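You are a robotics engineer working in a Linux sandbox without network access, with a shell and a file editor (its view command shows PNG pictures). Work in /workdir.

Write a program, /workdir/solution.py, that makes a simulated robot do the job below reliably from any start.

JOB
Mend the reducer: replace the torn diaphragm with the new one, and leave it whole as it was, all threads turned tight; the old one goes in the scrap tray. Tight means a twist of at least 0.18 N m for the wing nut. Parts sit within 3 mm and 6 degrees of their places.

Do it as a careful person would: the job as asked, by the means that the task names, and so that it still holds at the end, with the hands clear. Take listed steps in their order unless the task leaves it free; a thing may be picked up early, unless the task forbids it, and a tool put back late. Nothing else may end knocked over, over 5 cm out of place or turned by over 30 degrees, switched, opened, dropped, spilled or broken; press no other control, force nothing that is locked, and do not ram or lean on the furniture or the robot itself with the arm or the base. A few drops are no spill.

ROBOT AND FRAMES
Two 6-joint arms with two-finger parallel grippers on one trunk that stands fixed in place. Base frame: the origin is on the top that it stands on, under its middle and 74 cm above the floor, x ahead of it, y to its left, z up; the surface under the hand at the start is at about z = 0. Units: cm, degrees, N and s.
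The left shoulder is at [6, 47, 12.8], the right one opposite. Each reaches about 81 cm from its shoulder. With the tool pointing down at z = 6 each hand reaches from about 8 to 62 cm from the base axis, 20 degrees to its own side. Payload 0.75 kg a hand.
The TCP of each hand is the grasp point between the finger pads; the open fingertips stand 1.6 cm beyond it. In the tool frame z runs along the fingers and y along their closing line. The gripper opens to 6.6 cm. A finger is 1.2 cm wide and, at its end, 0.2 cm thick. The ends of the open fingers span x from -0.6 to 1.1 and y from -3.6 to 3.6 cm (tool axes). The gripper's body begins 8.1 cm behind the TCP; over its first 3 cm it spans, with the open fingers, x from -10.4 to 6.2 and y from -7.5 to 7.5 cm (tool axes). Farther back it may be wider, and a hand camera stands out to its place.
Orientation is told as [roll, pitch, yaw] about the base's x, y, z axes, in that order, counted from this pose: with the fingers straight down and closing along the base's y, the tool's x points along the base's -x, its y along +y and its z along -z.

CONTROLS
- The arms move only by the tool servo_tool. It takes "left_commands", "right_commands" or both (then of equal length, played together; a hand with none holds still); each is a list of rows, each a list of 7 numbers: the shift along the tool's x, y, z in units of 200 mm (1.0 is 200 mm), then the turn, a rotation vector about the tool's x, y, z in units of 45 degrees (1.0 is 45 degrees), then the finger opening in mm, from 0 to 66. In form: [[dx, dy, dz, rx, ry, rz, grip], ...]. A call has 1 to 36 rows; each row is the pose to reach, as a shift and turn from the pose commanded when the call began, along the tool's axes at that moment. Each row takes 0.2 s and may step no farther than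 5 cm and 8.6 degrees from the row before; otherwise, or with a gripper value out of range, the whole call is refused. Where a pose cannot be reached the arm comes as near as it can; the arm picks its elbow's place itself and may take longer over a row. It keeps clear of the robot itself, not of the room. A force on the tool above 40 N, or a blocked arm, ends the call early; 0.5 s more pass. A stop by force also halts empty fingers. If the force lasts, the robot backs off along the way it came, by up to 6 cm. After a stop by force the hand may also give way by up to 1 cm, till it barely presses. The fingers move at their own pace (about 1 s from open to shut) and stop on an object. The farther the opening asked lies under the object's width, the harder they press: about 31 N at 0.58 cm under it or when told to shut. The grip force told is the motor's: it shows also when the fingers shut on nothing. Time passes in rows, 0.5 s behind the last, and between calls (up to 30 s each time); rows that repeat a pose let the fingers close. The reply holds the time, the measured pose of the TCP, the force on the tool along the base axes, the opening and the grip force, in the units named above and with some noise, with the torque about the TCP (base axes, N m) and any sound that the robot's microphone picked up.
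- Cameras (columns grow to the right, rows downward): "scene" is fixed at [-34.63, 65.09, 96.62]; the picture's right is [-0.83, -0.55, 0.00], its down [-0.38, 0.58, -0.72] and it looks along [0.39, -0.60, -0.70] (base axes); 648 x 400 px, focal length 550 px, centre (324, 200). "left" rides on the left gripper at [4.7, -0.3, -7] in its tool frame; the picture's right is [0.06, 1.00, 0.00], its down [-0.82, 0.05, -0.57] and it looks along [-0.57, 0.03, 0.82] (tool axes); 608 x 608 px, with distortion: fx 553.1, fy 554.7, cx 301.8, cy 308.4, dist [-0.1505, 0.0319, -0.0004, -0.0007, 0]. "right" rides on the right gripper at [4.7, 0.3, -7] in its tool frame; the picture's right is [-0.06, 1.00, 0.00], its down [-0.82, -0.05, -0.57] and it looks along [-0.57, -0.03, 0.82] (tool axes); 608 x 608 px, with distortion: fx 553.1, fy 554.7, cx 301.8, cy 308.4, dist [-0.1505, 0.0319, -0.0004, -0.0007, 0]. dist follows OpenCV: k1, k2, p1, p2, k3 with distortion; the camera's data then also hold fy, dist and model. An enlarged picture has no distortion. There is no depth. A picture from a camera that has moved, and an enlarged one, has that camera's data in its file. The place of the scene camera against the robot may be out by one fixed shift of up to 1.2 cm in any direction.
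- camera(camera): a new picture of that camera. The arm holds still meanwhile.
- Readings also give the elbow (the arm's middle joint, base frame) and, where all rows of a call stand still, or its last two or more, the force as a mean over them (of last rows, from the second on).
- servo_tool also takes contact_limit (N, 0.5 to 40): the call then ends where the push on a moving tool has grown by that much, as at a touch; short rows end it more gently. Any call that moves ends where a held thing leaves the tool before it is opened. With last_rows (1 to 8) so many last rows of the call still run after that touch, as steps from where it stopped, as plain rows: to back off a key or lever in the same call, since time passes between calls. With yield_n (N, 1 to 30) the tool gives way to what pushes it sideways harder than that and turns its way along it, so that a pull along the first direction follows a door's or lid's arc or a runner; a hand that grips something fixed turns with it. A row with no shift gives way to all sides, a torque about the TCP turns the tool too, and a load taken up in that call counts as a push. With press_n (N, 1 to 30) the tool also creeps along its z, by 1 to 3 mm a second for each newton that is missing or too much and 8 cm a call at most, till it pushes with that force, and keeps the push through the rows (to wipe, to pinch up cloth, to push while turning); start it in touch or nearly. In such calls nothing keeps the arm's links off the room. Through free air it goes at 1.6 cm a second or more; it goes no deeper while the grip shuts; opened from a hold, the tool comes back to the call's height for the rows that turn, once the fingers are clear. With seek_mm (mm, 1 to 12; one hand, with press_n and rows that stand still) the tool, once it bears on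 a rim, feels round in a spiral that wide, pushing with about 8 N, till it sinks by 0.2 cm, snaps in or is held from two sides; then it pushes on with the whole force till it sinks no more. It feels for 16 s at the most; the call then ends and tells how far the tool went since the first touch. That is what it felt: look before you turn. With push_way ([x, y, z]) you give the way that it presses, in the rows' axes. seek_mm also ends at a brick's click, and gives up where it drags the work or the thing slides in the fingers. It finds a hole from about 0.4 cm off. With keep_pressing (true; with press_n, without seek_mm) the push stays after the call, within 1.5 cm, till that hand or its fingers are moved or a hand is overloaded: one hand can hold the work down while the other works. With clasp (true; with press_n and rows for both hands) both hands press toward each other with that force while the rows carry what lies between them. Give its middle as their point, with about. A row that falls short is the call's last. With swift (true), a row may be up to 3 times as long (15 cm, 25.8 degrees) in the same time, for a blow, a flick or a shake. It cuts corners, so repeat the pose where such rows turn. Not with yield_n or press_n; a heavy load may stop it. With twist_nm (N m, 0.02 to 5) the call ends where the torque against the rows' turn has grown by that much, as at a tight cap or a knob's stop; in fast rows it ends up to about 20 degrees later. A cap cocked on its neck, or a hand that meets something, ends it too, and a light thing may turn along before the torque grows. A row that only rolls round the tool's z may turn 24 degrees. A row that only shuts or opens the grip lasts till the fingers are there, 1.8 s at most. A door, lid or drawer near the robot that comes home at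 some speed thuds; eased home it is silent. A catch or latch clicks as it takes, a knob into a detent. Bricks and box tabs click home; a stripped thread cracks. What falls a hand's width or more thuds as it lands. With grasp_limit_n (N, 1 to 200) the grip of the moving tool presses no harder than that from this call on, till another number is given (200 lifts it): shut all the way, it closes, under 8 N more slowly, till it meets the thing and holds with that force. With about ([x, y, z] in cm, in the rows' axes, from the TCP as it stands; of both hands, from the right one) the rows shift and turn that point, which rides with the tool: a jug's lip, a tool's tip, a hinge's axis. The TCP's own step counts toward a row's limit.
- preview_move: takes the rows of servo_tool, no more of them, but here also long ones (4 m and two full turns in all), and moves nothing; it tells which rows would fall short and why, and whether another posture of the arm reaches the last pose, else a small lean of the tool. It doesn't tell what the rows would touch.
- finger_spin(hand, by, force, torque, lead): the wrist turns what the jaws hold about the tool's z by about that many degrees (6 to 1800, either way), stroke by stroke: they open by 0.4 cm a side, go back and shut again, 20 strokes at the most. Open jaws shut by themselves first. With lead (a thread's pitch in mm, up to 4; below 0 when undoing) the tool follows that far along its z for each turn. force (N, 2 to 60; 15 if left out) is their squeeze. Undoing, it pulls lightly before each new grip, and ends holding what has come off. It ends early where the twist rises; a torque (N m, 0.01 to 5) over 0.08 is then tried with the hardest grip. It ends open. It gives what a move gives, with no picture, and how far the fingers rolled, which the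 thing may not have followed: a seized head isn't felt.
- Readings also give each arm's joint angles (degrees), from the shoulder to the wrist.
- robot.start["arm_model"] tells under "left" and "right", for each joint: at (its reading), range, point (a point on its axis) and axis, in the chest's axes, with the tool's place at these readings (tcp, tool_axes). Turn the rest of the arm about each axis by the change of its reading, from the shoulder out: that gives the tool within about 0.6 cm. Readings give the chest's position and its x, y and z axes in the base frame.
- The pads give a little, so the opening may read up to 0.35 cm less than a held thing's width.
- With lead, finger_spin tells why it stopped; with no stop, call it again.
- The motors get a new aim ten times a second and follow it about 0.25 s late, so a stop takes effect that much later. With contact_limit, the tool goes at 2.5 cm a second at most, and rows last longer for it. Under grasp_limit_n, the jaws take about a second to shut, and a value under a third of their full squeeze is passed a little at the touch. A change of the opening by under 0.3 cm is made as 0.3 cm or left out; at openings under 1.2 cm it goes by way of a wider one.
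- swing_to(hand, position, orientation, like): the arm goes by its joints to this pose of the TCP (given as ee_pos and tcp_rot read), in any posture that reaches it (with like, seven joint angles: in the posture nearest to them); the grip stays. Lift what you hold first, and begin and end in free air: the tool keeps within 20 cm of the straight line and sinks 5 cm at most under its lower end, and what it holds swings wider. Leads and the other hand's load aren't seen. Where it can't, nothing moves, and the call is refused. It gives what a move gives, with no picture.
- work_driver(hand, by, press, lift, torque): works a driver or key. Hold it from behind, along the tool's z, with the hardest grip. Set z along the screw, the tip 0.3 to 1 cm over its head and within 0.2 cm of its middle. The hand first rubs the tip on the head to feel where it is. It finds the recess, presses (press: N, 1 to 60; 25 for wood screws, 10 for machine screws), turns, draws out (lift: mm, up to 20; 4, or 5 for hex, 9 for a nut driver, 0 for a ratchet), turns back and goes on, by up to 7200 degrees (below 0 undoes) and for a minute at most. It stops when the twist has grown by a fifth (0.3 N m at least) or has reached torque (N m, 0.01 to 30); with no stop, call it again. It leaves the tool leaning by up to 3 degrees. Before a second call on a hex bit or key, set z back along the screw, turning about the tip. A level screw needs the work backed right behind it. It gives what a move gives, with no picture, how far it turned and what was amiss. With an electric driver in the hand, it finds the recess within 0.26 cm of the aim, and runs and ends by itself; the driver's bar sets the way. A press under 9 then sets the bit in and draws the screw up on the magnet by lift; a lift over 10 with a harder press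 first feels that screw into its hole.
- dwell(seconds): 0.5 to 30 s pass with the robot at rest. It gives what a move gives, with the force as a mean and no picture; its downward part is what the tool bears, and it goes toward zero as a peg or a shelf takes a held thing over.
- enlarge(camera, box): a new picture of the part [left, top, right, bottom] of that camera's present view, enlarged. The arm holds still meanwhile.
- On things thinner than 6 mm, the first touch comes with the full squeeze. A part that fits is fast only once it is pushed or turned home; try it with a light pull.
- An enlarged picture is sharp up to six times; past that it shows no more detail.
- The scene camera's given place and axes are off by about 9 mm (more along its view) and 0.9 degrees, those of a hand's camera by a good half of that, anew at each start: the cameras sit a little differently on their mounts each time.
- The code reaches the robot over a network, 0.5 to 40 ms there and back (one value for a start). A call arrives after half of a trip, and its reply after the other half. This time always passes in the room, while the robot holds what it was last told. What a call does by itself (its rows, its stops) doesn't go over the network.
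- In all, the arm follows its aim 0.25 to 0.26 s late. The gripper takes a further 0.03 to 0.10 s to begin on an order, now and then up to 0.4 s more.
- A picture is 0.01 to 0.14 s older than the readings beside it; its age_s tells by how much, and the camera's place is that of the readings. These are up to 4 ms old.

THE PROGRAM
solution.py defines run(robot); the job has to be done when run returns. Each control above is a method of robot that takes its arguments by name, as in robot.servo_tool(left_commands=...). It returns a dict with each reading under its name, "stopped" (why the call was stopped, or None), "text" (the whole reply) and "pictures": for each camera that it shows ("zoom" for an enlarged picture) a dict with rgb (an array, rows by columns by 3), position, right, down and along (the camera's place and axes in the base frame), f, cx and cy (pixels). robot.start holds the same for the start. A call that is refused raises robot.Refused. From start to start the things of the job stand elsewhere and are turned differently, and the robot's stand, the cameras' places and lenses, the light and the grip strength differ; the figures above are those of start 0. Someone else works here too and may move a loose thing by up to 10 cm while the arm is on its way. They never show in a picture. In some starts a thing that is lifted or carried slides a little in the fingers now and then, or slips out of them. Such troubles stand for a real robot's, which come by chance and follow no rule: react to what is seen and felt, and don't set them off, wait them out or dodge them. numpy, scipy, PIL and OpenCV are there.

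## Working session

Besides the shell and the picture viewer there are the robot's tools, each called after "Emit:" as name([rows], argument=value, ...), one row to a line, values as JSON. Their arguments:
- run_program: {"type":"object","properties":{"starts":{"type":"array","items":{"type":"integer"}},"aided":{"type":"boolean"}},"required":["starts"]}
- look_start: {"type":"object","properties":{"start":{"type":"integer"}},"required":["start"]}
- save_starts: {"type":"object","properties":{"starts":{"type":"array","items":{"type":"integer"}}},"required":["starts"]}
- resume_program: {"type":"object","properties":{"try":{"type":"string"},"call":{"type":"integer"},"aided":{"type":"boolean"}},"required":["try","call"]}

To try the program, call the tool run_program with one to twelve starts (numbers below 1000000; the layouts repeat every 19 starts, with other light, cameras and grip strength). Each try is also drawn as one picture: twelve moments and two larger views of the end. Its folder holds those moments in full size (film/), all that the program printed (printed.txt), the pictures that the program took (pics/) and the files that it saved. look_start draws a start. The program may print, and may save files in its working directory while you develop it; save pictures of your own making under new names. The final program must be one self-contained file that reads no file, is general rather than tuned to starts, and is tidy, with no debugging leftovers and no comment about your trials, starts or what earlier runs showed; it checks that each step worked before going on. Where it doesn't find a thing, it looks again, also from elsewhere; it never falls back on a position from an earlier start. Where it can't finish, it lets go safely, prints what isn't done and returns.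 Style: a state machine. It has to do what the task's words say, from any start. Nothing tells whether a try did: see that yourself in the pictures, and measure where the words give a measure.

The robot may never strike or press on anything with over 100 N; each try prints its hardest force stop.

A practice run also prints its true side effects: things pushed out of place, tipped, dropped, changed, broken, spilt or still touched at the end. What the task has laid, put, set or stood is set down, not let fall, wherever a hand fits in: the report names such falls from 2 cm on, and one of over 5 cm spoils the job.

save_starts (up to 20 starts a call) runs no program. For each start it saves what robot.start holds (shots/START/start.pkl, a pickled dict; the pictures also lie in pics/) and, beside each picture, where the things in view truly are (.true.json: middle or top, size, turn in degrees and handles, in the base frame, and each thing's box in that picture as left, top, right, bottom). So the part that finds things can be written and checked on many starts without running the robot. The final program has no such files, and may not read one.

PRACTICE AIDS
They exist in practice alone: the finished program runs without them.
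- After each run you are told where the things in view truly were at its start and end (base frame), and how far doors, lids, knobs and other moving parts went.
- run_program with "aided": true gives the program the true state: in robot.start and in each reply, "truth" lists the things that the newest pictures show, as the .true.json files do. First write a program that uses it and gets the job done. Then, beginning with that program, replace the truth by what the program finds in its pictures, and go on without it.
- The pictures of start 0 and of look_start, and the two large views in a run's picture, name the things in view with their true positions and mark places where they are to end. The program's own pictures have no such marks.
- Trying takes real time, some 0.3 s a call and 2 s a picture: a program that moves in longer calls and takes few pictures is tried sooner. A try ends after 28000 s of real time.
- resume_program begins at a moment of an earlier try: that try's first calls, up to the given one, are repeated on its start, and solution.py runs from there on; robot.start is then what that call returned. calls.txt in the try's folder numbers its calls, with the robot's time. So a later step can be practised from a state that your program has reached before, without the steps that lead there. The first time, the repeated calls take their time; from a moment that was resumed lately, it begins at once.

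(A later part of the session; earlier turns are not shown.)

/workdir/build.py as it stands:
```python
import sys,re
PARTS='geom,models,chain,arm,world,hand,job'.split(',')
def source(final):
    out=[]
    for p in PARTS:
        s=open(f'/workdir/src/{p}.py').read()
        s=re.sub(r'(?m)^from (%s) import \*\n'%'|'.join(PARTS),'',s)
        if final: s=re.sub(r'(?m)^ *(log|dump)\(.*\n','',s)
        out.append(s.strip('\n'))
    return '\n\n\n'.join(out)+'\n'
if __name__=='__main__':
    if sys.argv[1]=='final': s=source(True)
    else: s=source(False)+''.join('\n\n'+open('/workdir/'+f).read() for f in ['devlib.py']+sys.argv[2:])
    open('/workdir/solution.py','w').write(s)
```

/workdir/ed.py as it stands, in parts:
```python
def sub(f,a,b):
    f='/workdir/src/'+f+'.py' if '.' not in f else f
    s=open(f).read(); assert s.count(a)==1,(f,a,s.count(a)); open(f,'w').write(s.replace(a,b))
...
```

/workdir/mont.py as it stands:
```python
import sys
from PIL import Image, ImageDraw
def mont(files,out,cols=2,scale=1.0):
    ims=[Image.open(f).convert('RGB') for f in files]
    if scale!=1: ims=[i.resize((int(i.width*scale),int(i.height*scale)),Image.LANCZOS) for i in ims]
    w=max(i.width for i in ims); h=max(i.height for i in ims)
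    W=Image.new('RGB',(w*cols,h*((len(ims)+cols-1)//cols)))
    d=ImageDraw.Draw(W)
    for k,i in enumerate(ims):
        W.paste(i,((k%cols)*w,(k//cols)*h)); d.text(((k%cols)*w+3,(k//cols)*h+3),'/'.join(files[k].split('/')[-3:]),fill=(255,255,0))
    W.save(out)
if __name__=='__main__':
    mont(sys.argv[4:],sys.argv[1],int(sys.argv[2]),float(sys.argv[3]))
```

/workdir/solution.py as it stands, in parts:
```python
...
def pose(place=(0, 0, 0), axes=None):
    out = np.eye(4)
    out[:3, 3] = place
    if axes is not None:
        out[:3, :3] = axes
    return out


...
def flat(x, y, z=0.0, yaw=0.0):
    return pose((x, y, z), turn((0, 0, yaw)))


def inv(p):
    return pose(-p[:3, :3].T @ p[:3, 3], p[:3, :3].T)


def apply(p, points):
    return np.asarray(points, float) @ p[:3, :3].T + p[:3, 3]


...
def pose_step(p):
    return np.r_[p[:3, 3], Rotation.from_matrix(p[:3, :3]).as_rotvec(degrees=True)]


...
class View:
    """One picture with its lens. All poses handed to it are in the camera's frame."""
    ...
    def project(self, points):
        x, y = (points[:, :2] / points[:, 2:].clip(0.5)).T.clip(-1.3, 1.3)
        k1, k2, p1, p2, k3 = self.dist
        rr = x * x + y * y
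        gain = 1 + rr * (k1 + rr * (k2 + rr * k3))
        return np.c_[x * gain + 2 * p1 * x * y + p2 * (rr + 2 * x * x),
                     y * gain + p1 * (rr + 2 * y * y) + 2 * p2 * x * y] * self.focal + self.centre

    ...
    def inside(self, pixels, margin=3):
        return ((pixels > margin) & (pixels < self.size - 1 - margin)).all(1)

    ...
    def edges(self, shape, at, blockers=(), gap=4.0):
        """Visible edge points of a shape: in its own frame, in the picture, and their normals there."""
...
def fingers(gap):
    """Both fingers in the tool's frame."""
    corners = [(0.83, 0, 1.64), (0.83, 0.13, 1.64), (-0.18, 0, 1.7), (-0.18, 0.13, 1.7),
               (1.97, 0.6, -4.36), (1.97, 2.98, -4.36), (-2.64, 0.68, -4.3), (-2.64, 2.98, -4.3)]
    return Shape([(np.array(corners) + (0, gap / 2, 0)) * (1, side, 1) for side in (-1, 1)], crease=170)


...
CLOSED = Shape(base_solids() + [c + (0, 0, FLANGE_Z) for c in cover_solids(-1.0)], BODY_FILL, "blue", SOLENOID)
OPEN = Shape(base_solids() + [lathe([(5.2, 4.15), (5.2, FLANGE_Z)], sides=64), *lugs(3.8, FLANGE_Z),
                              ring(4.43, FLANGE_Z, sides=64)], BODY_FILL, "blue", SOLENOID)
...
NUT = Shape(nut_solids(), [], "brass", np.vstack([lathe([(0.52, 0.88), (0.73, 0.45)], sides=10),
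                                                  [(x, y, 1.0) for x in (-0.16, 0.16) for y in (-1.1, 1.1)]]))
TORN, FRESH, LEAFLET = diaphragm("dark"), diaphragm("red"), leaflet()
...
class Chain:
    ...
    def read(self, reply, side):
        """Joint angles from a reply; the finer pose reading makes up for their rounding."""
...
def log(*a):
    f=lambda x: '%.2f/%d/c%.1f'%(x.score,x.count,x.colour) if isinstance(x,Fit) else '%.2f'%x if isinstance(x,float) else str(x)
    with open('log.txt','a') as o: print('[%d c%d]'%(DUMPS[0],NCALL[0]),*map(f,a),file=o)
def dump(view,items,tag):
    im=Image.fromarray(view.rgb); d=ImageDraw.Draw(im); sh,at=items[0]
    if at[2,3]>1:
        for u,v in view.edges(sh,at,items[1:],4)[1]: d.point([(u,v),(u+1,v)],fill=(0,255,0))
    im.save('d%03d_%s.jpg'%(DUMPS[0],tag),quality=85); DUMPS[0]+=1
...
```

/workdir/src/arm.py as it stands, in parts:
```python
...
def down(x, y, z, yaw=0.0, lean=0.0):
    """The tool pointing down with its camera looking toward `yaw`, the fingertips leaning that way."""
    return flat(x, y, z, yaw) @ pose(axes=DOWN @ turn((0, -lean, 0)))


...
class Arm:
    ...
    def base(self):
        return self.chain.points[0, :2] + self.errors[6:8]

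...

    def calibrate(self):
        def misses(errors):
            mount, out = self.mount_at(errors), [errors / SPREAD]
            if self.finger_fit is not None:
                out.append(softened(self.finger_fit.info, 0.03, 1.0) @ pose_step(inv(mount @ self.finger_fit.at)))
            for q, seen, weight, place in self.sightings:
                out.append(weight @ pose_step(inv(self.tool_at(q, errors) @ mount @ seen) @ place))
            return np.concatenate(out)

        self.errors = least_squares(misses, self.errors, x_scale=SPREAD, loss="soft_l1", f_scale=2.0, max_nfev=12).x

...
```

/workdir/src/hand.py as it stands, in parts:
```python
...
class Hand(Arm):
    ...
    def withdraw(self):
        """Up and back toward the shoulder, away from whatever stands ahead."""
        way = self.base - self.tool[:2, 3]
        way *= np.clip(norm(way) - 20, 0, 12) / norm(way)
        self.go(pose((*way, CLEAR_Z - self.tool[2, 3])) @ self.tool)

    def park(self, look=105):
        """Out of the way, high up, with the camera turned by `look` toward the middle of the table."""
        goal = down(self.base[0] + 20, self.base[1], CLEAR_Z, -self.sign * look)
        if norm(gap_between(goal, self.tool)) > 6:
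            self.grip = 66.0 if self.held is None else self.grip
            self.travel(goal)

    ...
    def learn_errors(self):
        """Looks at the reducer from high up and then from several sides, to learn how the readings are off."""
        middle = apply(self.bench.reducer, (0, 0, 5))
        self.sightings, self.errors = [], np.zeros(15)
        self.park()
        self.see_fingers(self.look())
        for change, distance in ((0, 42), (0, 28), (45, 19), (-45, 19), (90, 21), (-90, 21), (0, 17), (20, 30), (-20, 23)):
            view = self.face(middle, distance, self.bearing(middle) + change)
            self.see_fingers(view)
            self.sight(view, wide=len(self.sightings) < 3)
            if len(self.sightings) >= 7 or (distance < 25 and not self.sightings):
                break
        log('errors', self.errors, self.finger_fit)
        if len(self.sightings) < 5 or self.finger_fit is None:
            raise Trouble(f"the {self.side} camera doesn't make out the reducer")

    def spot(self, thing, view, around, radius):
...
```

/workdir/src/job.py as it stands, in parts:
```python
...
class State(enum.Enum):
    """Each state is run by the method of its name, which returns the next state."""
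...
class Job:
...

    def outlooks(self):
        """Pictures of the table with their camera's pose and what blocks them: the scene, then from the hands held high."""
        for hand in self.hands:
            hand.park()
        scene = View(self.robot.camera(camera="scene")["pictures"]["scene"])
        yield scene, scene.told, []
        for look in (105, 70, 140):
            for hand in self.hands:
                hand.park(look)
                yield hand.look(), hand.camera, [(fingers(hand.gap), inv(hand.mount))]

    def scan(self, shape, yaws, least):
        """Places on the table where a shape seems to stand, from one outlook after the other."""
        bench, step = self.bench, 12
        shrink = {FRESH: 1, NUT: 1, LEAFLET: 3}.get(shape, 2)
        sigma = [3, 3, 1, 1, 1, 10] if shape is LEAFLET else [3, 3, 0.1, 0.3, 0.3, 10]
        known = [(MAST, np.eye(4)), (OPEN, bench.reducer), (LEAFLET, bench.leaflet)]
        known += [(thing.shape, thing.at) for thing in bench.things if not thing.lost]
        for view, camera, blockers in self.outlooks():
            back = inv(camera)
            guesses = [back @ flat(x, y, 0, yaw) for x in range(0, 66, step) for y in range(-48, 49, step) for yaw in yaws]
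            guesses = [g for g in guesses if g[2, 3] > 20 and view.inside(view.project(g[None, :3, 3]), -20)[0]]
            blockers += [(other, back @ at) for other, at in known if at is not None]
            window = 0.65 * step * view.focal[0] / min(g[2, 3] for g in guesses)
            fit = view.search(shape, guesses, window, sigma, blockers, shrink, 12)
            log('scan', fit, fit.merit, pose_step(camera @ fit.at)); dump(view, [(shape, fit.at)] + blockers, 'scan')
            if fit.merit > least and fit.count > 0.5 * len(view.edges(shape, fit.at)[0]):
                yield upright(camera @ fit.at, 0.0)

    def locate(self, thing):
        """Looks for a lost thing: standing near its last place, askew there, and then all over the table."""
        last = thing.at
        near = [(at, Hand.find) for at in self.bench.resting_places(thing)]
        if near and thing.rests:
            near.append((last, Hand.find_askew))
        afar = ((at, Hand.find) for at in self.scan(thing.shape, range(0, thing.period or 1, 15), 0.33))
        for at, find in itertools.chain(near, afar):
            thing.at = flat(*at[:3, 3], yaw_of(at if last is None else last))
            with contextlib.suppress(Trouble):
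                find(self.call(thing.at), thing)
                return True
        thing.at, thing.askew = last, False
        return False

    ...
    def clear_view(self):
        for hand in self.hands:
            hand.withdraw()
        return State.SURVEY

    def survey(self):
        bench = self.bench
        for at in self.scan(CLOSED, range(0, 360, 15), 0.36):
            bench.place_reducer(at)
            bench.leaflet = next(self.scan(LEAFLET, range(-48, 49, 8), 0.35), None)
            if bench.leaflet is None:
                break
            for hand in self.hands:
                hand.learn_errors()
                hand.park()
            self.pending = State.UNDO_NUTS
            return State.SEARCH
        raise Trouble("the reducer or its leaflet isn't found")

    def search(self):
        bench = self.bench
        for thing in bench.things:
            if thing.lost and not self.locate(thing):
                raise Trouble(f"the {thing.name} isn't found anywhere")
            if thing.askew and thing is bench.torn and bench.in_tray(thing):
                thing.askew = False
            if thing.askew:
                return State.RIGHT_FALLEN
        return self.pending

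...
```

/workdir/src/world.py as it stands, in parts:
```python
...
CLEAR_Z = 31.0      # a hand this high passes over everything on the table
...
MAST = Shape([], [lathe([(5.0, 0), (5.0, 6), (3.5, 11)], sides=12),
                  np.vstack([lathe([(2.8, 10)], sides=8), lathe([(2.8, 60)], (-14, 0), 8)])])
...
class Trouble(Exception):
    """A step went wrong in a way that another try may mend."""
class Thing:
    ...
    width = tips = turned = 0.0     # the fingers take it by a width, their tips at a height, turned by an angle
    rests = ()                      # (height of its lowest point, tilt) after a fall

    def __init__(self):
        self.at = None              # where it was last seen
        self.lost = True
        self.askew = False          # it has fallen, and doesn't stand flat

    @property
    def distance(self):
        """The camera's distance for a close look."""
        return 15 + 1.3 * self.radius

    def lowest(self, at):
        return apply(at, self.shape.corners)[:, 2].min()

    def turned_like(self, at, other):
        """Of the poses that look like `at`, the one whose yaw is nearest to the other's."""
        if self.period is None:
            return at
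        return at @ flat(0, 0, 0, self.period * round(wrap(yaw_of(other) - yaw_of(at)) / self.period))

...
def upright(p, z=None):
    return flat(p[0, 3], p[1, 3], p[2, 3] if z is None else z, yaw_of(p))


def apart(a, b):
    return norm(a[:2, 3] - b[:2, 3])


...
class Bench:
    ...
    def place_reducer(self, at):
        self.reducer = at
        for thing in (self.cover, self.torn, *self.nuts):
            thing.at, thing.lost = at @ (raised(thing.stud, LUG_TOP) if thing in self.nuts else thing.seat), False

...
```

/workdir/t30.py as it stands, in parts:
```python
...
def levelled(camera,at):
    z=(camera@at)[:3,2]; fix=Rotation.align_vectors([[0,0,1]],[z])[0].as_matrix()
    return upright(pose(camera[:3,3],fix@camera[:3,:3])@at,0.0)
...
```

```bash
cd /workdir && cat ed.py && cp -r src old/src8 && cat > tmp/p1.py <<'EOF'
import sys; sys.path.insert(0,'/workdir')
from ed import *
def rep(f,a,b):
    p='/workdir/src/'+f; s=open(p).read(); assert s.count(a)==1,(f,a,s.count(a)); open(p,'w').write(s.replace(a,b))
rep('hand.py','''    def park(self, look=105):
        """Out of the way, high up, with the camera turned by `look` toward the middle of the table."""
        goal = down(self.base[0] + 20, self.base[1], CLEAR_Z, -self.sign * look)
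''','''    def park(self, look=105, reach=20):
        """Out of the way, high up, with the camera turned by `look` toward the middle of the table."""
        goal = down(self.base[0] + reach, self.base[1], CLEAR_Z, -self.sign * look)
''')
rep('hand.py','''        """Looks at the reducer from high up and then from several sides, to learn how the readings are off."""
        middle = apply(self.bench.reducer, (0, 0, 5))
        self.sightings, self.errors = [], np.zeros(15)
        self.park()
''','''        """Looks at the reducer from several sides, to learn how the readings are off; tells whether it is made out."""
        middle = apply(self.bench.reducer, (0, 0, 5))
        self.sightings, self.errors = [], np.zeros(15)
        self.park()
''')
rep('hand.py','''        if len(self.sightings) < 5 or self.finger_fit is None:
            raise Trouble(f"the {self.side} camera doesn't make out the reducer")
''','''        self.park()
        return self.calibrated
''')
rep('arm.py','''    def calibrate(self):
''','''    @property
    def calibrated(self):
        return len(self.sightings) >= 5 and self.finger_fit is not None

    def calibrate(self):
''')
rep('world.py','''def apart(a, b):
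''','''def levelled(camera, seen):
    """A camera's pose, tilted until a thing that it has seen stands upright."""
    tilt = Rotation.align_vectors([(0, 0, 1)], [(camera @ seen)[:3, 2]])[0].as_matrix()
    return pose(camera[:3, 3], tilt @ camera[:3, :3])


def apart(a, b):
''')
s=open('/workdir/src/job.py').read()
a=s.index('    def outlooks(self):'); b=s.index('    def locate(self, thing):')
s=s[:a]+'''    def outlooks(self):
        """Pictures of the table, each with its camera's pose, whether that pose can be trusted, and what blocks the view.

        First comes the scene, with the arms in two postures, and then what the hands see from high up."""
        for reach in (20, 36):
            for hand in self.hands:
                hand.park(reach=reach)
            scene = View(self.robot.camera(camera="scene")["pictures"]["scene"])
            yield scene, scene.told, True, []
        for look, hand in itertools.product((105, 70, 140), self.hands):
            hand.park(look)
            yield hand.look(), hand.camera, hand.calibrated, [(fingers(hand.gap), inv(hand.mount))]

    def scan(self, shape, yaws, least):
        """Places on the table where a shape seems to stand, from one outlook after the other."""
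        bench, step, known = self.bench, 12, [(MAST, np.eye(4))]
        if shape not in (CLOSED, LEAFLET):
            known += [(OPEN, bench.reducer), (LEAFLET, bench.leaflet)]
            known += [(thing.shape, thing.at) for thing in bench.things if not thing.lost]
        for view, camera, trusted, blockers in self.outlooks():
            back = inv(camera)
            guesses = [back @ flat(x, y, 0, yaw) for x in range(0, 66, step) for y in range(-48, 49, step) for yaw in yaws]
            guesses = [g for g in guesses if g[2, 3] > 20 and view.inside(view.project(g[None, :3, 3]), -20)[0]]
            blockers += [(other, back @ at) for other, at in known]
            window = 0.65 * step * view.focal[0] / min(g[2, 3] for g in guesses)
            doubt = (2, 4, 4) if not trusted else (1, 1, 1) if shape is LEAFLET else (0.1, 0.3, 0.3)
            fit = view.search(shape, guesses, window, [3, 3, *doubt, 10], blockers, {FRESH: 1, NUT: 1, LEAFLET: 3}.get(shape, 2), 12)
            log('scan', fit, fit.merit, pose_step(camera @ fit.at)); dump(view, [(shape, fit.at)] + blockers, 'scan')
            if fit.merit > least and fit.count > 0.5 * len(view.edges(shape, fit.at)[0]):
                yield upright((camera if trusted else levelled(camera, fit.at)) @ fit.at, 0.0)

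'''+s[b:]
a=s.index('    def survey(self):'); b=s.index('    def search(self):')
s=s[:a]+'''    def survey(self):
        bench = self.bench
        for at in self.scan(CLOSED, range(0, 360, 15), 0.33):
            bench.place_reducer(at)
            bench.leaflet = next(self.scan(LEAFLET, range(-48, 49, 8), 0.35), None)
            if bench.leaflet is None:
                raise Trouble("the leaflet isn't found")
            if all(hand.learn_errors() for hand in self.hands):
                self.pending = State.UNDO_NUTS
                return State.SEARCH
        raise Trouble("the reducer isn't made out")

'''+s[b:]
open('/workdir/src/job.py','w').write(s)
EOF
python3 tmp/p1.py && python3 build.py dev && python3 -c "import ast;ast.parse(open('solution.py').read())" && grep -h "scan" runs/04[45]*/log.txt | awk '{print $4,$5}' | sort | awk '{printf "%s ", $2} END{print ""}' | fold -w 200
```

```text
def sub(f,a,b):
    f='/workdir/src/'+f+'.py' if '.' not in f else f
    s=open(f).read(); assert s.count(a)==1,(f,a,s.count(a)); open(f,'w').write(s.replace(a,b))
def span(f,a,b,new):
    f='/workdir/src/'+f+'.py'; s=open(f).read(); i=s.index(a); j=s.index(b,i+1) if b else len(s); open(f,'w').write(s[:i]+new+s[j:])
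0.06 0.131449 0.1727317 0.18719466 0.20103869 0.20028505 0.1530923 0.22568929 0.25 0.17056702 0.279279 0.22273567 0.26 0.30429107 0.30736452 0.31776026 0.30762655 0.3090784 0.31095147 0.32027957 0.321
13183 0.31029958 0.31194484 0.31506735 0.3268643 0.33064866 0.42 0.34419844 0.33542722 0.3382287 0.30753782 0.3544655 0.34373057 0.34442085 0.34423745 0.31175384 0.45 0.33585164 0.33491102 0.46 0.44 0
.27930456 0.27902788 0.27657983 0.48 0.40882918 0.27937037 0.44639325 0.39406872 0.47 0.4232723 0.28432092 0.28389785 0.29048875 0.40444466 0.40742955 0.50 0.3031115 0.48847106 0.2927896 0.4533201 0.4
447286 0.42517513 0.4275463 0.56 0.59 0.57 0.594663 0.56071967 0.5342721 0.5370198 0.56 0.58 0.59 0.5675866 0.62 0.53897 0.5539924 0.57 0.57 0.61 0.57 0.61 0.52417827 0.51363474 0.58910865 0.57 0.59 0
.59034497 0.553547 0.65 0.5879504 0.52668256 0.66 0.5643761 0.62079334 0.65769726 0.66 0.5855322 0.65 0.69 0.69 0.530664 0.65 0.71 0.6168509 0.67345613 0.66 0.65 0.68 0.69 0.70 0.73 0.71 0.74 0.72 0.7
9 0.68 0.71 0.73 0.74 0.69 0.71 0.70 0.73 0.76 0.77 0.77 0.77 0.74 0.88 0.88 0.88 0.89 0.89 0.89 0.90 0.91 0.90 0.90 0.90 0.90 0.90 0.90 0.90 0.92 0.92 
```

Emit:
run_program(starts=[263])

```text
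start 263: the program ran to its end; ended at 1210 s after 659 calls; force stops 0; side effects: none; picture: runs/046_start263/film.png
truly, at the start (base frame, cm): new diaphragm middle [10.2, 29.4, 1.1], turned -5.0 degrees; reducer cover middle [14.5, 4.0, 7.1], turned -90.0 degrees; wing nut middle [14.5, 10.6, 6.5], turned -90.0 degrees; wing nut middle [14.5, -2.6, 6.5], turned -90.0 degrees; scrap top [14.5, -27.0, 0.4], turned -90.0 degrees; leaflet middle [37.9, 0.5, 13.3], turned -95.0 degrees; scrap tray middle [14.5, -27.0, 1.4], turned -90.0 degrees
truly, at the end (base frame, cm): reducer cover middle [14.5, 4.1, 7.1], turned -90.0 degrees; wing nut middle [14.5, 10.6, 6.5], turned -24.0 degrees; wing nut middle [14.5, -2.6, 6.5], turned -102.0 degrees; torn diaphragm middle [14.5, -27.0, 1.5], turned -133.0 degrees; scrap top [14.5, -27.0, 0.4], turned -90.0 degrees; scrap tray middle [14.5, -27.0, 1.4], turned -90.0 degrees
The reducer is mended.
```

```bash
cd /workdir && head -30 runs/046_start263/log.txt; ls runs/046_start263 | head -20; python3 mont.py tmp/m.png 2 1 runs/046_start263/d000_scan.jpg runs/046_start263/d001_scan.jpg
```

```text
[0 c0] ===== CLEAR_VIEW
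[0 c2] ===== SURVEY
[0 c7] scan 0.48/185/c0.4 0.3442667 [14.17  3.72  0.   -0.    0.01  1.07]
[1 c8] scan 0.54/284/c0.7 0.49580115 [37.63  0.34  0.27 -0.27  0.63 -4.57]
[2 c12] sight left 0.65/527/c0.3 [-1.18  1.33  0.13  0.4   2.67 -1.78]
[3 c14] sight left 0.65/678/c0.2 [-0.11 -0.09 -0.09  0.09  0.49 -0.24]
[4 c16] sight left 0.56/950/c0.5 [ 0.1  -0.12  0.03 -0.05  0.1  -0.22]
[5 c18] sight left 0.66/727/c0.3 [-0.03  0.03 -0.04 -0.36 -0.1  -0.04]
[6 c20] sight left 0.62/854/c0.5 [ 0.04 -0.08  0.04 -0.04  0.3  -0.02]
[7 c23] sight left 0.59/886/c0.5 [-0.07 -0.01 -0.02 -0.32  0.18  0.02]
[8 c25] sight left 0.62/659/c0.3 [-0.01 -0.03 -0.   -0.11 -0.02 -0.08]
[9 c25] errors [-1.36  0.28  0.42 -2.37 -1.27 -0.24 -2.29 -0.96  0.12 -0.44 -0.1   0.34  0.05  0.15  0.22] 0.87/291/c1.0
[9 c31] sight right 0.72/487/c0.3 [ 0.15  1.77  0.72  1.71 -0.18 -1.19]
[10 c33] sight right 0.73/682/c0.2 [ 0.06  0.07 -0.03  0.05 -0.13  0.18]
[11 c35] sight right 0.72/762/c0.4 [-0.06  0.03 -0.01  0.2  -0.09  0.12]
[12 c37] sight right 0.67/819/c0.3 [0.05 0.09 0.05 0.04 0.17 0.1 ]
[13 c39] sight right 0.65/904/c0.6 [-0.01  0.03 -0.01  0.22  0.04 -0.02]
[14 c42] sight right 0.70/851/c0.4 [ 0.06  0.05  0.03 -0.01 -0.   -0.03]
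[15 c44] sight right 0.72/684/c0.4 [ 0.01  0.03 -0.02  0.11 -0.06  0.06]
[16 c44] errors [ 0.42 -0.14  1.01  0.06  1.01 -0.57  0.64 -0.31  0.15 -0.    0.2   0.13  0.11 -0.13  0.04] 0.88/294/c1.0
[16 c46] ===== SEARCH
[16 c47] scan 0.41/41/c1.0 0.30 [ 10.73 -24.42  -0.    -0.    -0.     0.02]
[17 c50] scan 0.89/94/c1.0 0.77 [ 9.64 29.09 -0.   -0.   -0.    0.09]
[18 c53] spot new diaphragm 0.72/428/c1.0 [ 8.86 29.07 -0.07  0.19 -0.03 -0.42]
[19 c55] scan 0.72/87/c1.0 0.61 [ 14.53 -27.71   0.     0.02   0.01   0.94]
[20 c57] spot scrap tray 0.84/624/c1.0 [ 14.33 -27.42  -0.11  -0.62  -0.1    1.14]
[21 c57] ===== UNDO_NUTS
[21 c61] sight left 0.57/680/c0.5 [-0.17 -0.01 -0.06 -0.2   0.11 -0.22]
[22 c61] nut 0.67/147/c0.8 [ 0.01 -0.07  5.54 -0.04 -0.25  0.08]
[23 c70] stroke -34 [13.95 10.28  7.68] -0.05 1.23 None
calls.pkl
calls.txt
d000_scan.jpg
d001_scan.jpg
d002_sight.jpg
d003_sight.jpg
d004_sight.jpg
d005_sight.jpg
d006_sight.jpg
d007_sight.jpg
d008_sight.jpg
d009_sight.jpg
d010_sight.jpg
d011_sight.jpg
d012_sight.jpg
d013_sight.jpg
d014_sight.jpg
d015_sight.jpg
d016_scan.jpg
d017_scan.jpg
```

View /workdir/tmp/m.png

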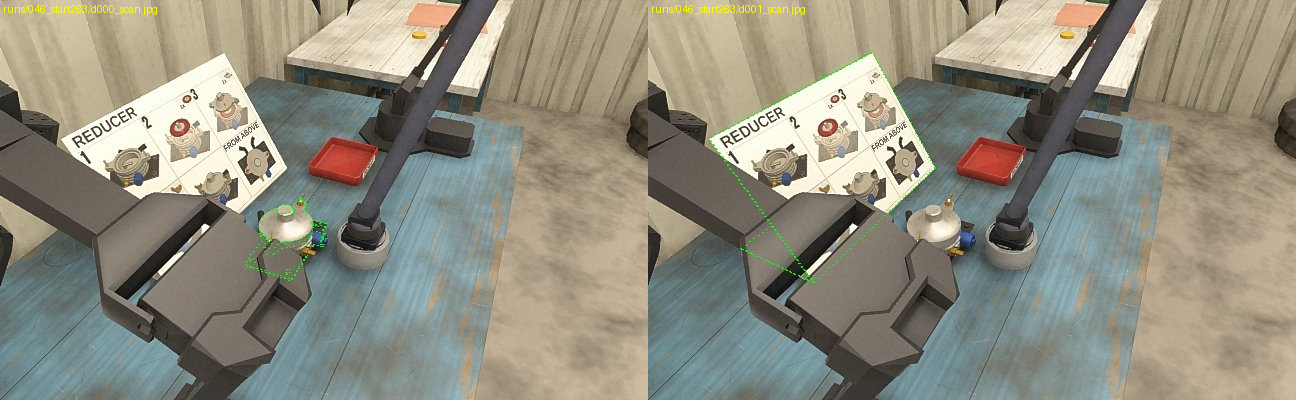

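```bash
cd /workdir && cat > tmp/e.py <<'EOF'
_outlooks=Job.outlooks
def _skip(self):
    it=_outlooks(self)
    if not self.hands[0].calibrated: next(it)
    yield from it
Job.outlooks=_skip
Job.undo_nuts=lambda self: log('reducer',pose_step(self.bench.reducer),'leaflet',pose_step(self.bench.leaflet))
EOF
python3 build.py dev tmp/e.py
```

```text
(no output)
```

Emit:
run_program(starts=[263,264,265,266,267,268])

```text
start 263: the program ran to its end; ended at 149 s after 67 calls; force stops 0; side effects: none; picture: runs/047_start263/film.png
truly, at the start (base frame, cm): new diaphragm middle [10.2, 29.4, 1.1], turned -5.0 degrees; reducer cover middle [14.5, 4.0, 7.1], turned -90.0 degrees; wing nut middle [14.5, 10.6, 6.5], turned -90.0 degrees; wing nut middle [14.5, -2.6, 6.5], turned -90.0 degrees; scrap top [14.5, -27.0, 0.4], turned -90.0 degrees; leaflet middle [37.9, 0.5, 13.3], turned -95.0 degrees; scrap tray middle [14.5, -27.0, 1.4], turned -90.0 degrees
truly, at the end (base frame, cm): new diaphragm middle [10.2, 29.4, 1.1], turned -5.0 degrees; reducer cover middle [14.5, 4.0, 7.1], turned -90.0 degrees; wing nut middle [14.5, 10.6, 6.5], turned -90.0 degrees; wing nut middle [14.5, -2.6, 6.5], turned -90.0 degrees; scrap top [14.5, -27.0, 0.4], turned -90.0 degrees; scrap tray middle [14.5, -27.0, 1.4], turned -90.0 degrees; leaflet middle [37.9, 0.5, 13.3], turned -95.0 degrees

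start 264: the program ran to its end; ended at 145 s after 65 calls; force stops 0; side effects: none; picture: runs/047_start264/film.png
truly, at the start (base frame, cm): new diaphragm middle [7.3, 24.4, 1.1], turned -42.0 degrees; reducer cover middle [14.5, 4.0, 7.1], turned -90.0 degrees; wing nut middle [14.5, 10.6, 6.5], turned -90.0 degrees; wing nut middle [14.5, -2.6, 6.5], turned -90.0 degrees; leaflet middle [38.1, 14.8, 13.3], turned -80.0 degrees; scrap tray middle [14.5, -27.0, 1.4], turned -90.0 degrees
truly, at the end (base frame, cm): new diaphragm middle [7.3, 24.4, 1.1], turned -42.0 degrees; reducer cover middle [14.5, 4.0, 7.1], turned -90.0 degrees; wing nut middle [14.5, 10.6, 6.5], turned -90.0 degrees; wing nut middle [14.5, -2.6, 6.5], turned -90.0 degrees; scrap top [14.5, -27.0, 0.4], turned -90.0 degrees; scrap tray middle [14.5, -27.0, 1.4], turned -90.0 degrees; leaflet middle [38.1, 14.8, 13.3], turned -80.0 degrees

start 265: the program ran to its end; ended at 139 s after 64 calls; force stops 0; side effects: none; picture: runs/047_start265/film.png
truly, at the start (base frame, cm): new diaphragm middle [15.0, 24.3, 1.1], turned 11.0 degrees; reducer cover middle [19.5, 9.0, 7.1], turned -90.0 degrees; wing nut middle [19.5, 15.6, 6.5], turned -90.0 degrees; wing nut middle [19.5, 2.4, 6.5], turned -90.0 degrees; scrap top [19.5, -22.0, 0.4], turned -90.0 degrees; leaflet middle [44.5, 7.0, 13.3], turned -87.0 degrees; scrap tray middle [19.5, -22.0, 1.4], turned -90.0 degrees
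truly, at the end (base frame, cm): new diaphragm middle [15.0, 24.3, 1.1], turned 11.0 degrees; reducer cover middle [19.5, 9.0, 7.1], turned -90.0 degrees; wing nut middle [19.5, 15.6, 6.5], turned -90.0 degrees; wing nut middle [19.5, 2.4, 6.5], turned -90.0 degrees; scrap top [19.5, -22.0, 0.4], turned -90.0 degrees; scrap tray middle [19.5, -22.0, 1.4], turned -90.0 degrees; leaflet middle [44.5, 7.0, 13.3], turned -87.0 degrees

start 266: the program ran to its end; ended at 144 s after 63 calls; force stops 0; side effects: none; picture: runs/047_start266/film.png
truly, at the start (base frame, cm): new diaphragm middle [22.4, 20.3, 1.1], turned 78.0 degrees; reducer cover middle [14.5, 4.0, 7.1], turned -90.0 degrees; wing nut middle [14.5, 10.6, 6.5], turned -90.0 degrees; wing nut middle [14.5, -2.6, 6.5], turned -90.0 degrees; scrap top [14.5, -27.0, 0.4], turned -90.0 degrees; leaflet middle [43.0, -0.9, 13.3], turned -89.0 degrees; scrap tray middle [14.5, -27.0, 1.4], turned -90.0 degrees
truly, at the end (base frame, cm): new diaphragm middle [22.4, 20.3, 1.1], turned 78.0 degrees; reducer cover middle [14.5, 4.0, 7.1], turned -90.0 degrees; wing nut middle [14.5, 10.6, 6.5], turned -90.0 degrees; wing nut middle [14.5, -2.6, 6.5], turned -90.0 degrees; scrap top [14.5, -27.0, 0.4], turned -90.0 degrees; scrap tray middle [14.5, -27.0, 1.4], turned -90.0 degrees; leaflet middle [43.0, -0.9, 13.3], turned -89.0 degrees

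start 267: the program ran to its end; ended at 141 s after 63 calls; force stops 0; side effects: none; picture: runs/047_start267/film.png
truly, at the start (base frame, cm): new diaphragm middle [17.6, 33.5, 1.1], turned 1.0 degrees; reducer cover middle [14.5, 4.0, 7.1], turned -90.0 degrees; wing nut middle [14.5, 10.6, 6.5], turned -90.0 degrees; wing nut middle [14.5, -2.6, 6.5], turned -90.0 degrees; leaflet middle [41.0, 5.3, 13.3], turned -71.0 degrees; scrap tray middle [14.5, -27.0, 1.4], turned -90.0 degrees
truly, at the end (base frame, cm): new diaphragm middle [17.6, 33.5, 1.1], turned 1.0 degrees; reducer cover middle [14.5, 4.0, 7.1], turned -90.0 degrees; wing nut middle [14.5, 10.6, 6.5], turned -90.0 degrees; wing nut middle [14.5, -2.6, 6.5], turned -90.0 degrees; scrap top [14.5, -27.0, 0.4], turned -90.0 degrees; scrap tray middle [14.5, -27.0, 1.4], turned -90.0 degrees

start 268: the program ran to its end; ended at 133 s after 63 calls; force stops 0; side effects: none; picture: runs/047_start268/film.png
truly, at the start (base frame, cm): new diaphragm middle [11.2, 28.2, 1.1], turned -34.0 degrees; reducer cover middle [19.5, 9.0, 7.1], turned -90.0 degrees; wing nut middle [19.5, 15.6, 6.5], turned -90.0 degrees; wing nut middle [19.5, 2.4, 6.5], turned -90.0 degrees; scrap top [19.5, -22.0, 0.4], turned -90.0 degrees; scrap tray middle [19.5, -22.0, 1.4], turned -90.0 degrees; leaflet middle [51.9, 8.1, 13.3], turned -95.0 degrees
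truly, at the end (base frame, cm): new diaphragm middle [11.2, 28.2, 1.1], turned -34.0 degrees; reducer cover middle [19.5, 9.0, 7.1], turned -90.0 degrees; wing nut middle [19.5, 15.6, 6.5], turned -90.0 degrees; wing nut middle [19.5, 2.4, 6.5], turned -90.0 degrees; scrap top [19.5, -22.0, 0.4], turned -90.0 degrees; scrap tray middle [19.5, -22.0, 1.4], turned -90.0 degrees
```

```bash
cd /workdir && for r in runs/047*; do echo $r; grep -E "scan|reducer|TROUB" $r/log.txt; done; python3 mont.py tmp/m.png 3 0.7 runs/047*/d000_scan.jpg
```

```text
runs/047_start263
[0 c10] scan 0.71/183/c0.4 0.51410335 [14.18  3.72  0.01 -0.02  0.    0.7 ]
[1 c16] scan 0.75/284/c0.9 0.71 [37.6   0.36  0.29 -0.25  0.66 -4.5 ]
[16 c57] scan 0.42/42/c1.0 0.31 [ 10.73 -24.41  -0.    -0.    -0.     0.03]
[17 c60] scan 0.89/94/c1.0 0.77 [ 9.65 29.09 -0.   -0.   -0.    0.11]
[19 c65] scan 0.70/87/c1.0 0.60 [ 14.52 -27.71   0.     0.02   0.     0.89]
[21 c67] reducer [14.18  3.72  0.    0.    0.    0.7 ] leaflet [37.6   0.36  0.    0.    0.   -4.5 ]
runs/047_start264
[0 c10] scan 0.65/208/c0.7 0.60 [13.08  4.97 -0.01  0.01  0.02  1.13]
[1 c16] scan 0.93/304/c1.0 0.89 [37.36 15.49 -1.17  0.15  0.55 10.19]
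[16 c57] scan 0.79/91/c1.0 0.68 [ 5.81 24.91 -0.01  0.01  0.02  0.88]
[18 c63] scan 0.60/80/c0.7 0.48680878 [ 13.3  -25.32  -0.     0.     0.     2.09]
[20 c65] reducer [13.08  4.97  0.    0.    0.    1.13] leaflet [37.36 15.49  0.    0.    0.   10.19]
runs/047_start265
[0 c10] scan 0.71/246/c0.7 0.66129917 [19.57  8.87 -0.01  0.02  0.01 -0.18]
[1 c16] scan 0.96/308/c1.0 0.91 [44.88  6.58 -0.22 -0.03  0.3   3.05]
[16 c56] scan 0.89/99/c1.0 0.77 [15.28 24.11 -0.01  0.01  0.01 -0.77]
[18 c62] scan 0.64/122/c1.0 0.57 [ 19.36 -21.89   0.    -0.02  -0.02  -0.37]
[20 c64] reducer [19.57  8.87  0.    0.    0.   -0.18] leaflet [44.88  6.58  0.    0.    0.    3.05]
runs/047_start266
[0 c10] scan 0.70/173/c0.6 0.604753 [14.03  2.2   0.   -0.01 -0.01 -0.81]
[1 c16] scan 0.96/247/c1.0 0.90 [42.58 -3.38  0.31 -0.53  0.26 -0.15]
[16 c57] scan 0.90/69/c1.0 0.74 [22.23 18.19 -0.    0.01  0.    0.37]
[18 c61] scan 0.56/72/c0.7 0.45090625 [ 13.63 -28.86   0.    -0.    -0.    -0.5 ]
[20 c63] reducer [14.03  2.2   0.    0.    0.   -0.81] leaflet [42.58 -3.38  0.    0.    0.   -0.15]
runs/047_start267
[0 c10] scan 0.67/217/c0.6 0.55177045 [14.7   3.65 -0.01  0.02 -0.01 -0.46]
[1 c16] scan 0.92/300/c0.9 0.87 [41.92  3.88 -0.38 -0.05  0.51 18.5 ]
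[16 c57] scan 0.81/95/c0.9 0.70 [18.38 32.66 -0.    0.   -0.   -0.28]
[18 c61] scan 0.66/82/c1.0 0.56 [ 14.23 -26.75  -0.     0.    -0.     0.09]
[20 c63] reducer [14.7   3.65  0.    0.    0.   -0.46] leaflet [41.92  3.88  0.    0.    0.   18.5 ]
runs/047_start268
[0 c9] scan 0.66/209/c0.5 0.5282462 [19.33  9.06  0.01 -0.02 -0.02  0.12]
[1 c15] scan 0.95/271/c1.0 0.90 [51.44  8.2   0.88 -0.2   0.22 -5.16]
[16 c55] scan 0.89/90/c1.0 0.77 [11.06 28.35  0.   -0.01 -0.01 -0.13]
[18 c61] scan 0.68/88/c1.0 0.58 [ 19.58 -22.48  -0.     0.02   0.    -0.57]
[20 c63] reducer [19.33  9.06  0.    0.    0.    0.12] leaflet [51.44  8.2   0.    0.    0.   -5.16]
```

View /workdir/tmp/m.png

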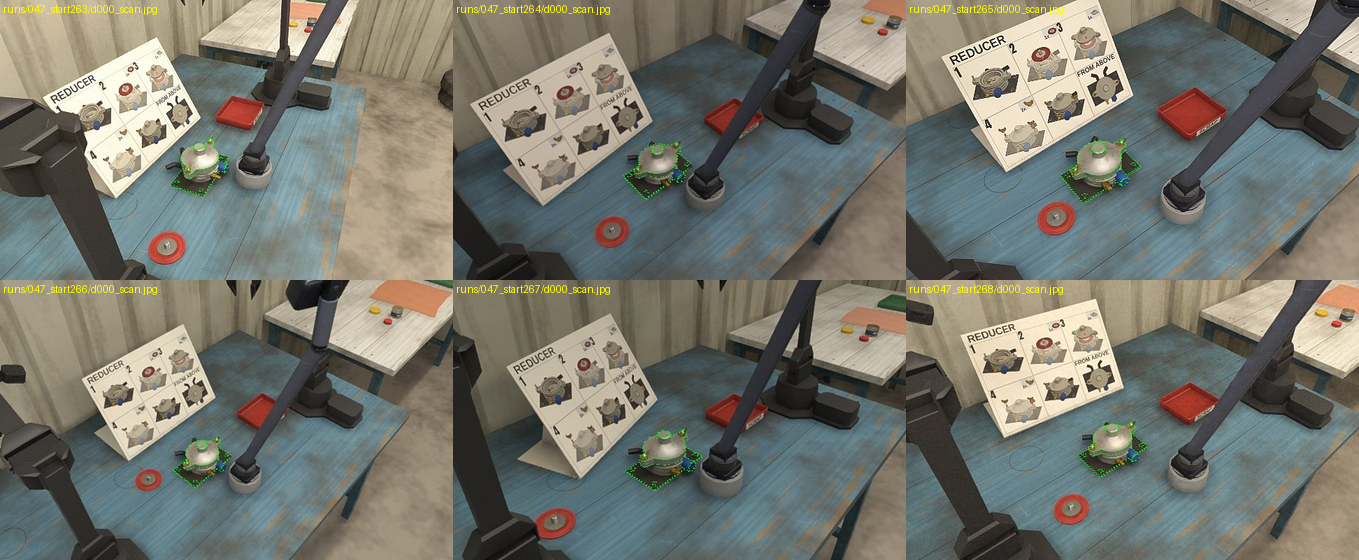

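```bash
cd /workdir && python3 - <<'EOF'
from ed import *
sub('job','for reach in (20, 36):','for reach in (36, 20):')
sub('job','''            hand.withdraw()
''','''            hand.withdraw()
            hand.park()
''')
EOF
cat > tmp/e.py <<'EOF'
_outlooks=Job.outlooks
def _skip(self):
    it=_outlooks(self)
    next(it); next(it)
    yield from it
Job.outlooks=_skip
Job.undo_nuts=lambda self: log('reducer',pose_step(self.bench.reducer),'leaflet',pose_step(self.bench.leaflet))
EOF
python3 build.py dev tmp/e.py
```

```text
(no output)
```

Emit:
run_program(starts=[263,264,267,268])

```text
start 263: the program ran to its end; ended at 159 s after 77 calls; force stops 0; side effects: none; picture: runs/048_start263/film.png
truly, at the start (base frame, cm): new diaphragm middle [10.2, 29.4, 1.1], turned -5.0 degrees; reducer cover middle [14.5, 4.0, 7.1], turned -90.0 degrees; wing nut middle [14.5, 10.6, 6.5], turned -90.0 degrees; wing nut middle [14.5, -2.6, 6.5], turned -90.0 degrees; scrap top [14.5, -27.0, 0.4], turned -90.0 degrees; leaflet middle [37.9, 0.5, 13.3], turned -95.0 degrees; scrap tray middle [14.5, -27.0, 1.4], turned -90.0 degrees
truly, at the end (base frame, cm): new diaphragm middle [10.2, 29.4, 1.1], turned -5.0 degrees; reducer cover middle [14.5, 4.0, 7.1], turned -90.0 degrees; wing nut middle [14.5, 10.6, 6.5], turned -90.0 degrees; wing nut middle [14.5, -2.6, 6.5], turned -90.0 degrees; scrap top [14.5, -27.0, 0.4], turned -90.0 degrees; scrap tray middle [14.5, -27.0, 1.4], turned -90.0 degrees; leaflet middle [37.9, 0.5, 13.3], turned -95.0 degrees

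start 264: the program ran to its end; ended at 277 s after 137 calls; force stops 0; side effects: none; picture: runs/048_start264/film.png
truly, at the start (base frame, cm): new diaphragm middle [7.3, 24.4, 1.1], turned -42.0 degrees; reducer cover middle [14.5, 4.0, 7.1], turned -90.0 degrees; wing nut middle [14.5, 10.6, 6.5], turned -90.0 degrees; wing nut middle [14.5, -2.6, 6.5], turned -90.0 degrees; leaflet middle [38.1, 14.8, 13.3], turned -80.0 degrees; scrap tray middle [14.5, -27.0, 1.4], turned -90.0 degrees
truly, at the end (base frame, cm): new diaphragm middle [7.3, 24.4, 1.1], turned -42.0 degrees; reducer cover middle [14.5, 4.0, 7.1], turned -90.0 degrees; wing nut middle [14.5, 10.6, 6.5], turned -90.0 degrees; wing nut middle [14.5, -2.6, 6.5], turned -90.0 degrees; scrap top [14.5, -27.0, 0.4], turned -90.0 degrees; scrap tray middle [14.5, -27.0, 1.4], turned -90.0 degrees; leaflet middle [38.1, 14.8, 13.3], turned -80.0 degrees
Trouble in the step 'find the reducer and its leaflet': the reducer isn't made out
Trouble in the step 'find the reducer and its leaflet': the reducer isn't made out
Trouble in the step 'find the reducer and its leaflet': the reducer isn't made out
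Trouble in the step 'find the reducer and its leaflet': the reducer isn't made out
Trouble in the step 'find the reducer and its leaflet': the reducer isn't made out
Trouble in the step 'find the reducer and its leaflet': the reducer isn't made out
Trouble in the step 'find the reducer and its leaflet': the reducer isn't made out
Not done: find the reducer and its leaflet; find the loose things; set a fallen thing down flat; take off the wing nuts; lift off the cover; put the torn diaphragm in the scrap tray; seat the new diaphragm; put the cover back; put the wing nuts on their studs; run the wing nuts down; turn the wing nuts tight

start 267: the program ran to its end; ended at 156 s after 76 calls; force stops 0; side effects: none; picture: runs/048_start267/film.png
truly, at the start (base frame, cm): new diaphragm middle [17.6, 33.5, 1.1], turned 1.0 degrees; reducer cover middle [14.5, 4.0, 7.1], turned -90.0 degrees; wing nut middle [14.5, 10.6, 6.5], turned -90.0 degrees; wing nut middle [14.5, -2.6, 6.5], turned -90.0 degrees; leaflet middle [41.0, 5.3, 13.3], turned -71.0 degrees; scrap tray middle [14.5, -27.0, 1.4], turned -90.0 degrees
truly, at the end (base frame, cm): new diaphragm middle [17.6, 33.5, 1.1], turned 1.0 degrees; reducer cover middle [14.5, 4.0, 7.1], turned -90.0 degrees; wing nut middle [14.5, 10.6, 6.5], turned -90.0 degrees; wing nut middle [14.5, -2.6, 6.5], turned -90.0 degrees; scrap top [14.5, -27.0, 0.4], turned -90.0 degrees; scrap tray middle [14.5, -27.0, 1.4], turned -90.0 degrees

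start 268: the program ran to its end; ended at 154 s after 80 calls; force stops 0; side effects: none; picture: runs/048_start268/film.png
truly, at the start (base frame, cm): new diaphragm middle [11.2, 28.2, 1.1], turned -34.0 degrees; reducer cover middle [19.5, 9.0, 7.1], turned -90.0 degrees; wing nut middle [19.5, 15.6, 6.5], turned -90.0 degrees; wing nut middle [19.5, 2.4, 6.5], turned -90.0 degrees; scrap top [19.5, -22.0, 0.4], turned -90.0 degrees; scrap tray middle [19.5, -22.0, 1.4], turned -90.0 degrees; leaflet middle [51.9, 8.1, 13.3], turned -95.0 degrees
truly, at the end (base frame, cm): new diaphragm middle [11.2, 28.2, 1.1], turned -34.0 degrees; reducer cover middle [19.5, 9.0, 7.1], turned -90.0 degrees; wing nut middle [19.5, 15.6, 6.5], turned -90.0 degrees; wing nut middle [19.5, 2.4, 6.5], turned -90.0 degrees; scrap top [19.5, -22.0, 0.4], turned -90.0 degrees; scrap tray middle [19.5, -22.0, 1.4], turned -90.0 degrees
```

```bash
cd /workdir && for r in runs/048*; do echo $r; grep -E "scan|reducer |TROUB" $r/log.txt | head -9; done; python3 mont.py tmp/m.png 3 0.7 runs/048_start264/d00[0-5]_scan.jpg
```

```text
runs/048_start263
[0 c13] scan 0.59/309/c0.2 0.30328864 [14.1   2.76  1.9  -2.6   1.18 -0.51]
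[1 c14] scan 0.69/278/c0.1 0.34617916 [15.35  3.59 -0.63 -0.14 -1.55  0.18]
[2 c21] scan 0.88/217/c0.5 0.7150714 [37.35 -0.76  1.88 -1.99  1.97 -5.21]
[17 c66] scan 0.79/169/c1.0 0.72 [ 9.28 29.51 -0.01  0.03  0.01 -0.16]
[19 c75] scan 0.50/79/c1.0 0.42 [ 14.61 -25.89   0.     0.     0.01   5.53]
[21 c77] reducer [14.3   3.68  0.    0.    0.    0.18] leaflet [38.68  0.47  0.    0.    0.   -5.21]
runs/048_start264
[0 c13] scan 0.33/111/c0.5 0.24225357 [  45.39  -10.02   -0.35    1.92    0.02 -169.94]
[1 c14] scan 0.87/40/c0.5 0.5240074 [ 50.56   9.26  -0.3   -2.91   0.24 166.  ]
[2 c16] scan 0.52/65/c0.5 0.34732825 [ 12.22 -17.43  -0.44  -0.12   0.52  -4.09]
[3 c23] scan 0.66/399/c0.7 0.64 [37.99 10.69  2.03 -3.    3.4  11.1 ]
[7 c35] scan 0.80/43/c0.5 0.48996368 [11.07 -0.14  0.08  0.02  0.7   6.01]
[8 c37] scan 0.92/40/c0.5 0.5562625 [  23.5     9.74   -0.18    0.07   -0.44 -114.86]
[9 c39] scan 0.42/118/c0.5 0.3058614 [  15.76   -1.85   -0.94    3.91   -1.83 -178.57]
[10 c39] TROUBLE the reducer isn't made out
[10 c46] scan 0.49/258/c0.2 0.26905268 [15.02 -1.06  2.77 -0.28  1.19 -0.67]
runs/048_start267
[0 c13] scan 0.68/313/c0.3 0.4530318 [13.78  5.09  0.83  0.5   2.29  0.91]
[1 c20] scan 0.55/343/c0.7 0.52312946 [40.26  6.17 -0.11 -0.64  0.4  20.72]
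[16 c65] scan 0.87/213/c1.0 0.81 [17.77 34.41 -0.02 -0.   -0.    0.63]
[18 c74] scan 0.56/73/c1.0 0.47 [ 16.02 -25.88  -0.    -0.01   0.01   4.05]
[20 c76] reducer [15.28  4.77  0.    0.    0.    0.91] leaflet [40.45  6.64  0.    0.    0.   20.72]
runs/048_start268
[0 c12] scan 0.62/344/c0.2 0.3447661 [18.59  7.79  2.16 -3.08  0.8  -1.57]
[1 c19] scan 0.98/54/c0.7 0.76 [51.69  0.79 -0.19 -0.6   1.58 -5.23]
[2 c20] scan 0.91/47/c0.9 0.69 [52.5  10.    0.22  0.58  0.13 -4.56]
[3 c22] scan 0.75/280/c1.0 0.71 [50.92  6.54  2.33 -2.49  0.64 -6.25]
[18 c67] scan 0.82/186/c1.0 0.76 [11.6  28.93  0.02 -0.08  0.04  1.38]
[20 c78] scan 0.54/91/c1.0 0.47 [ 18.62 -21.92  -0.    -0.01   0.02   0.93]
[22 c80] reducer [19.13  9.77  0.    0.    0.   -1.57] leaflet [51.41  8.1   0.    0.    0.   -6.25]
```

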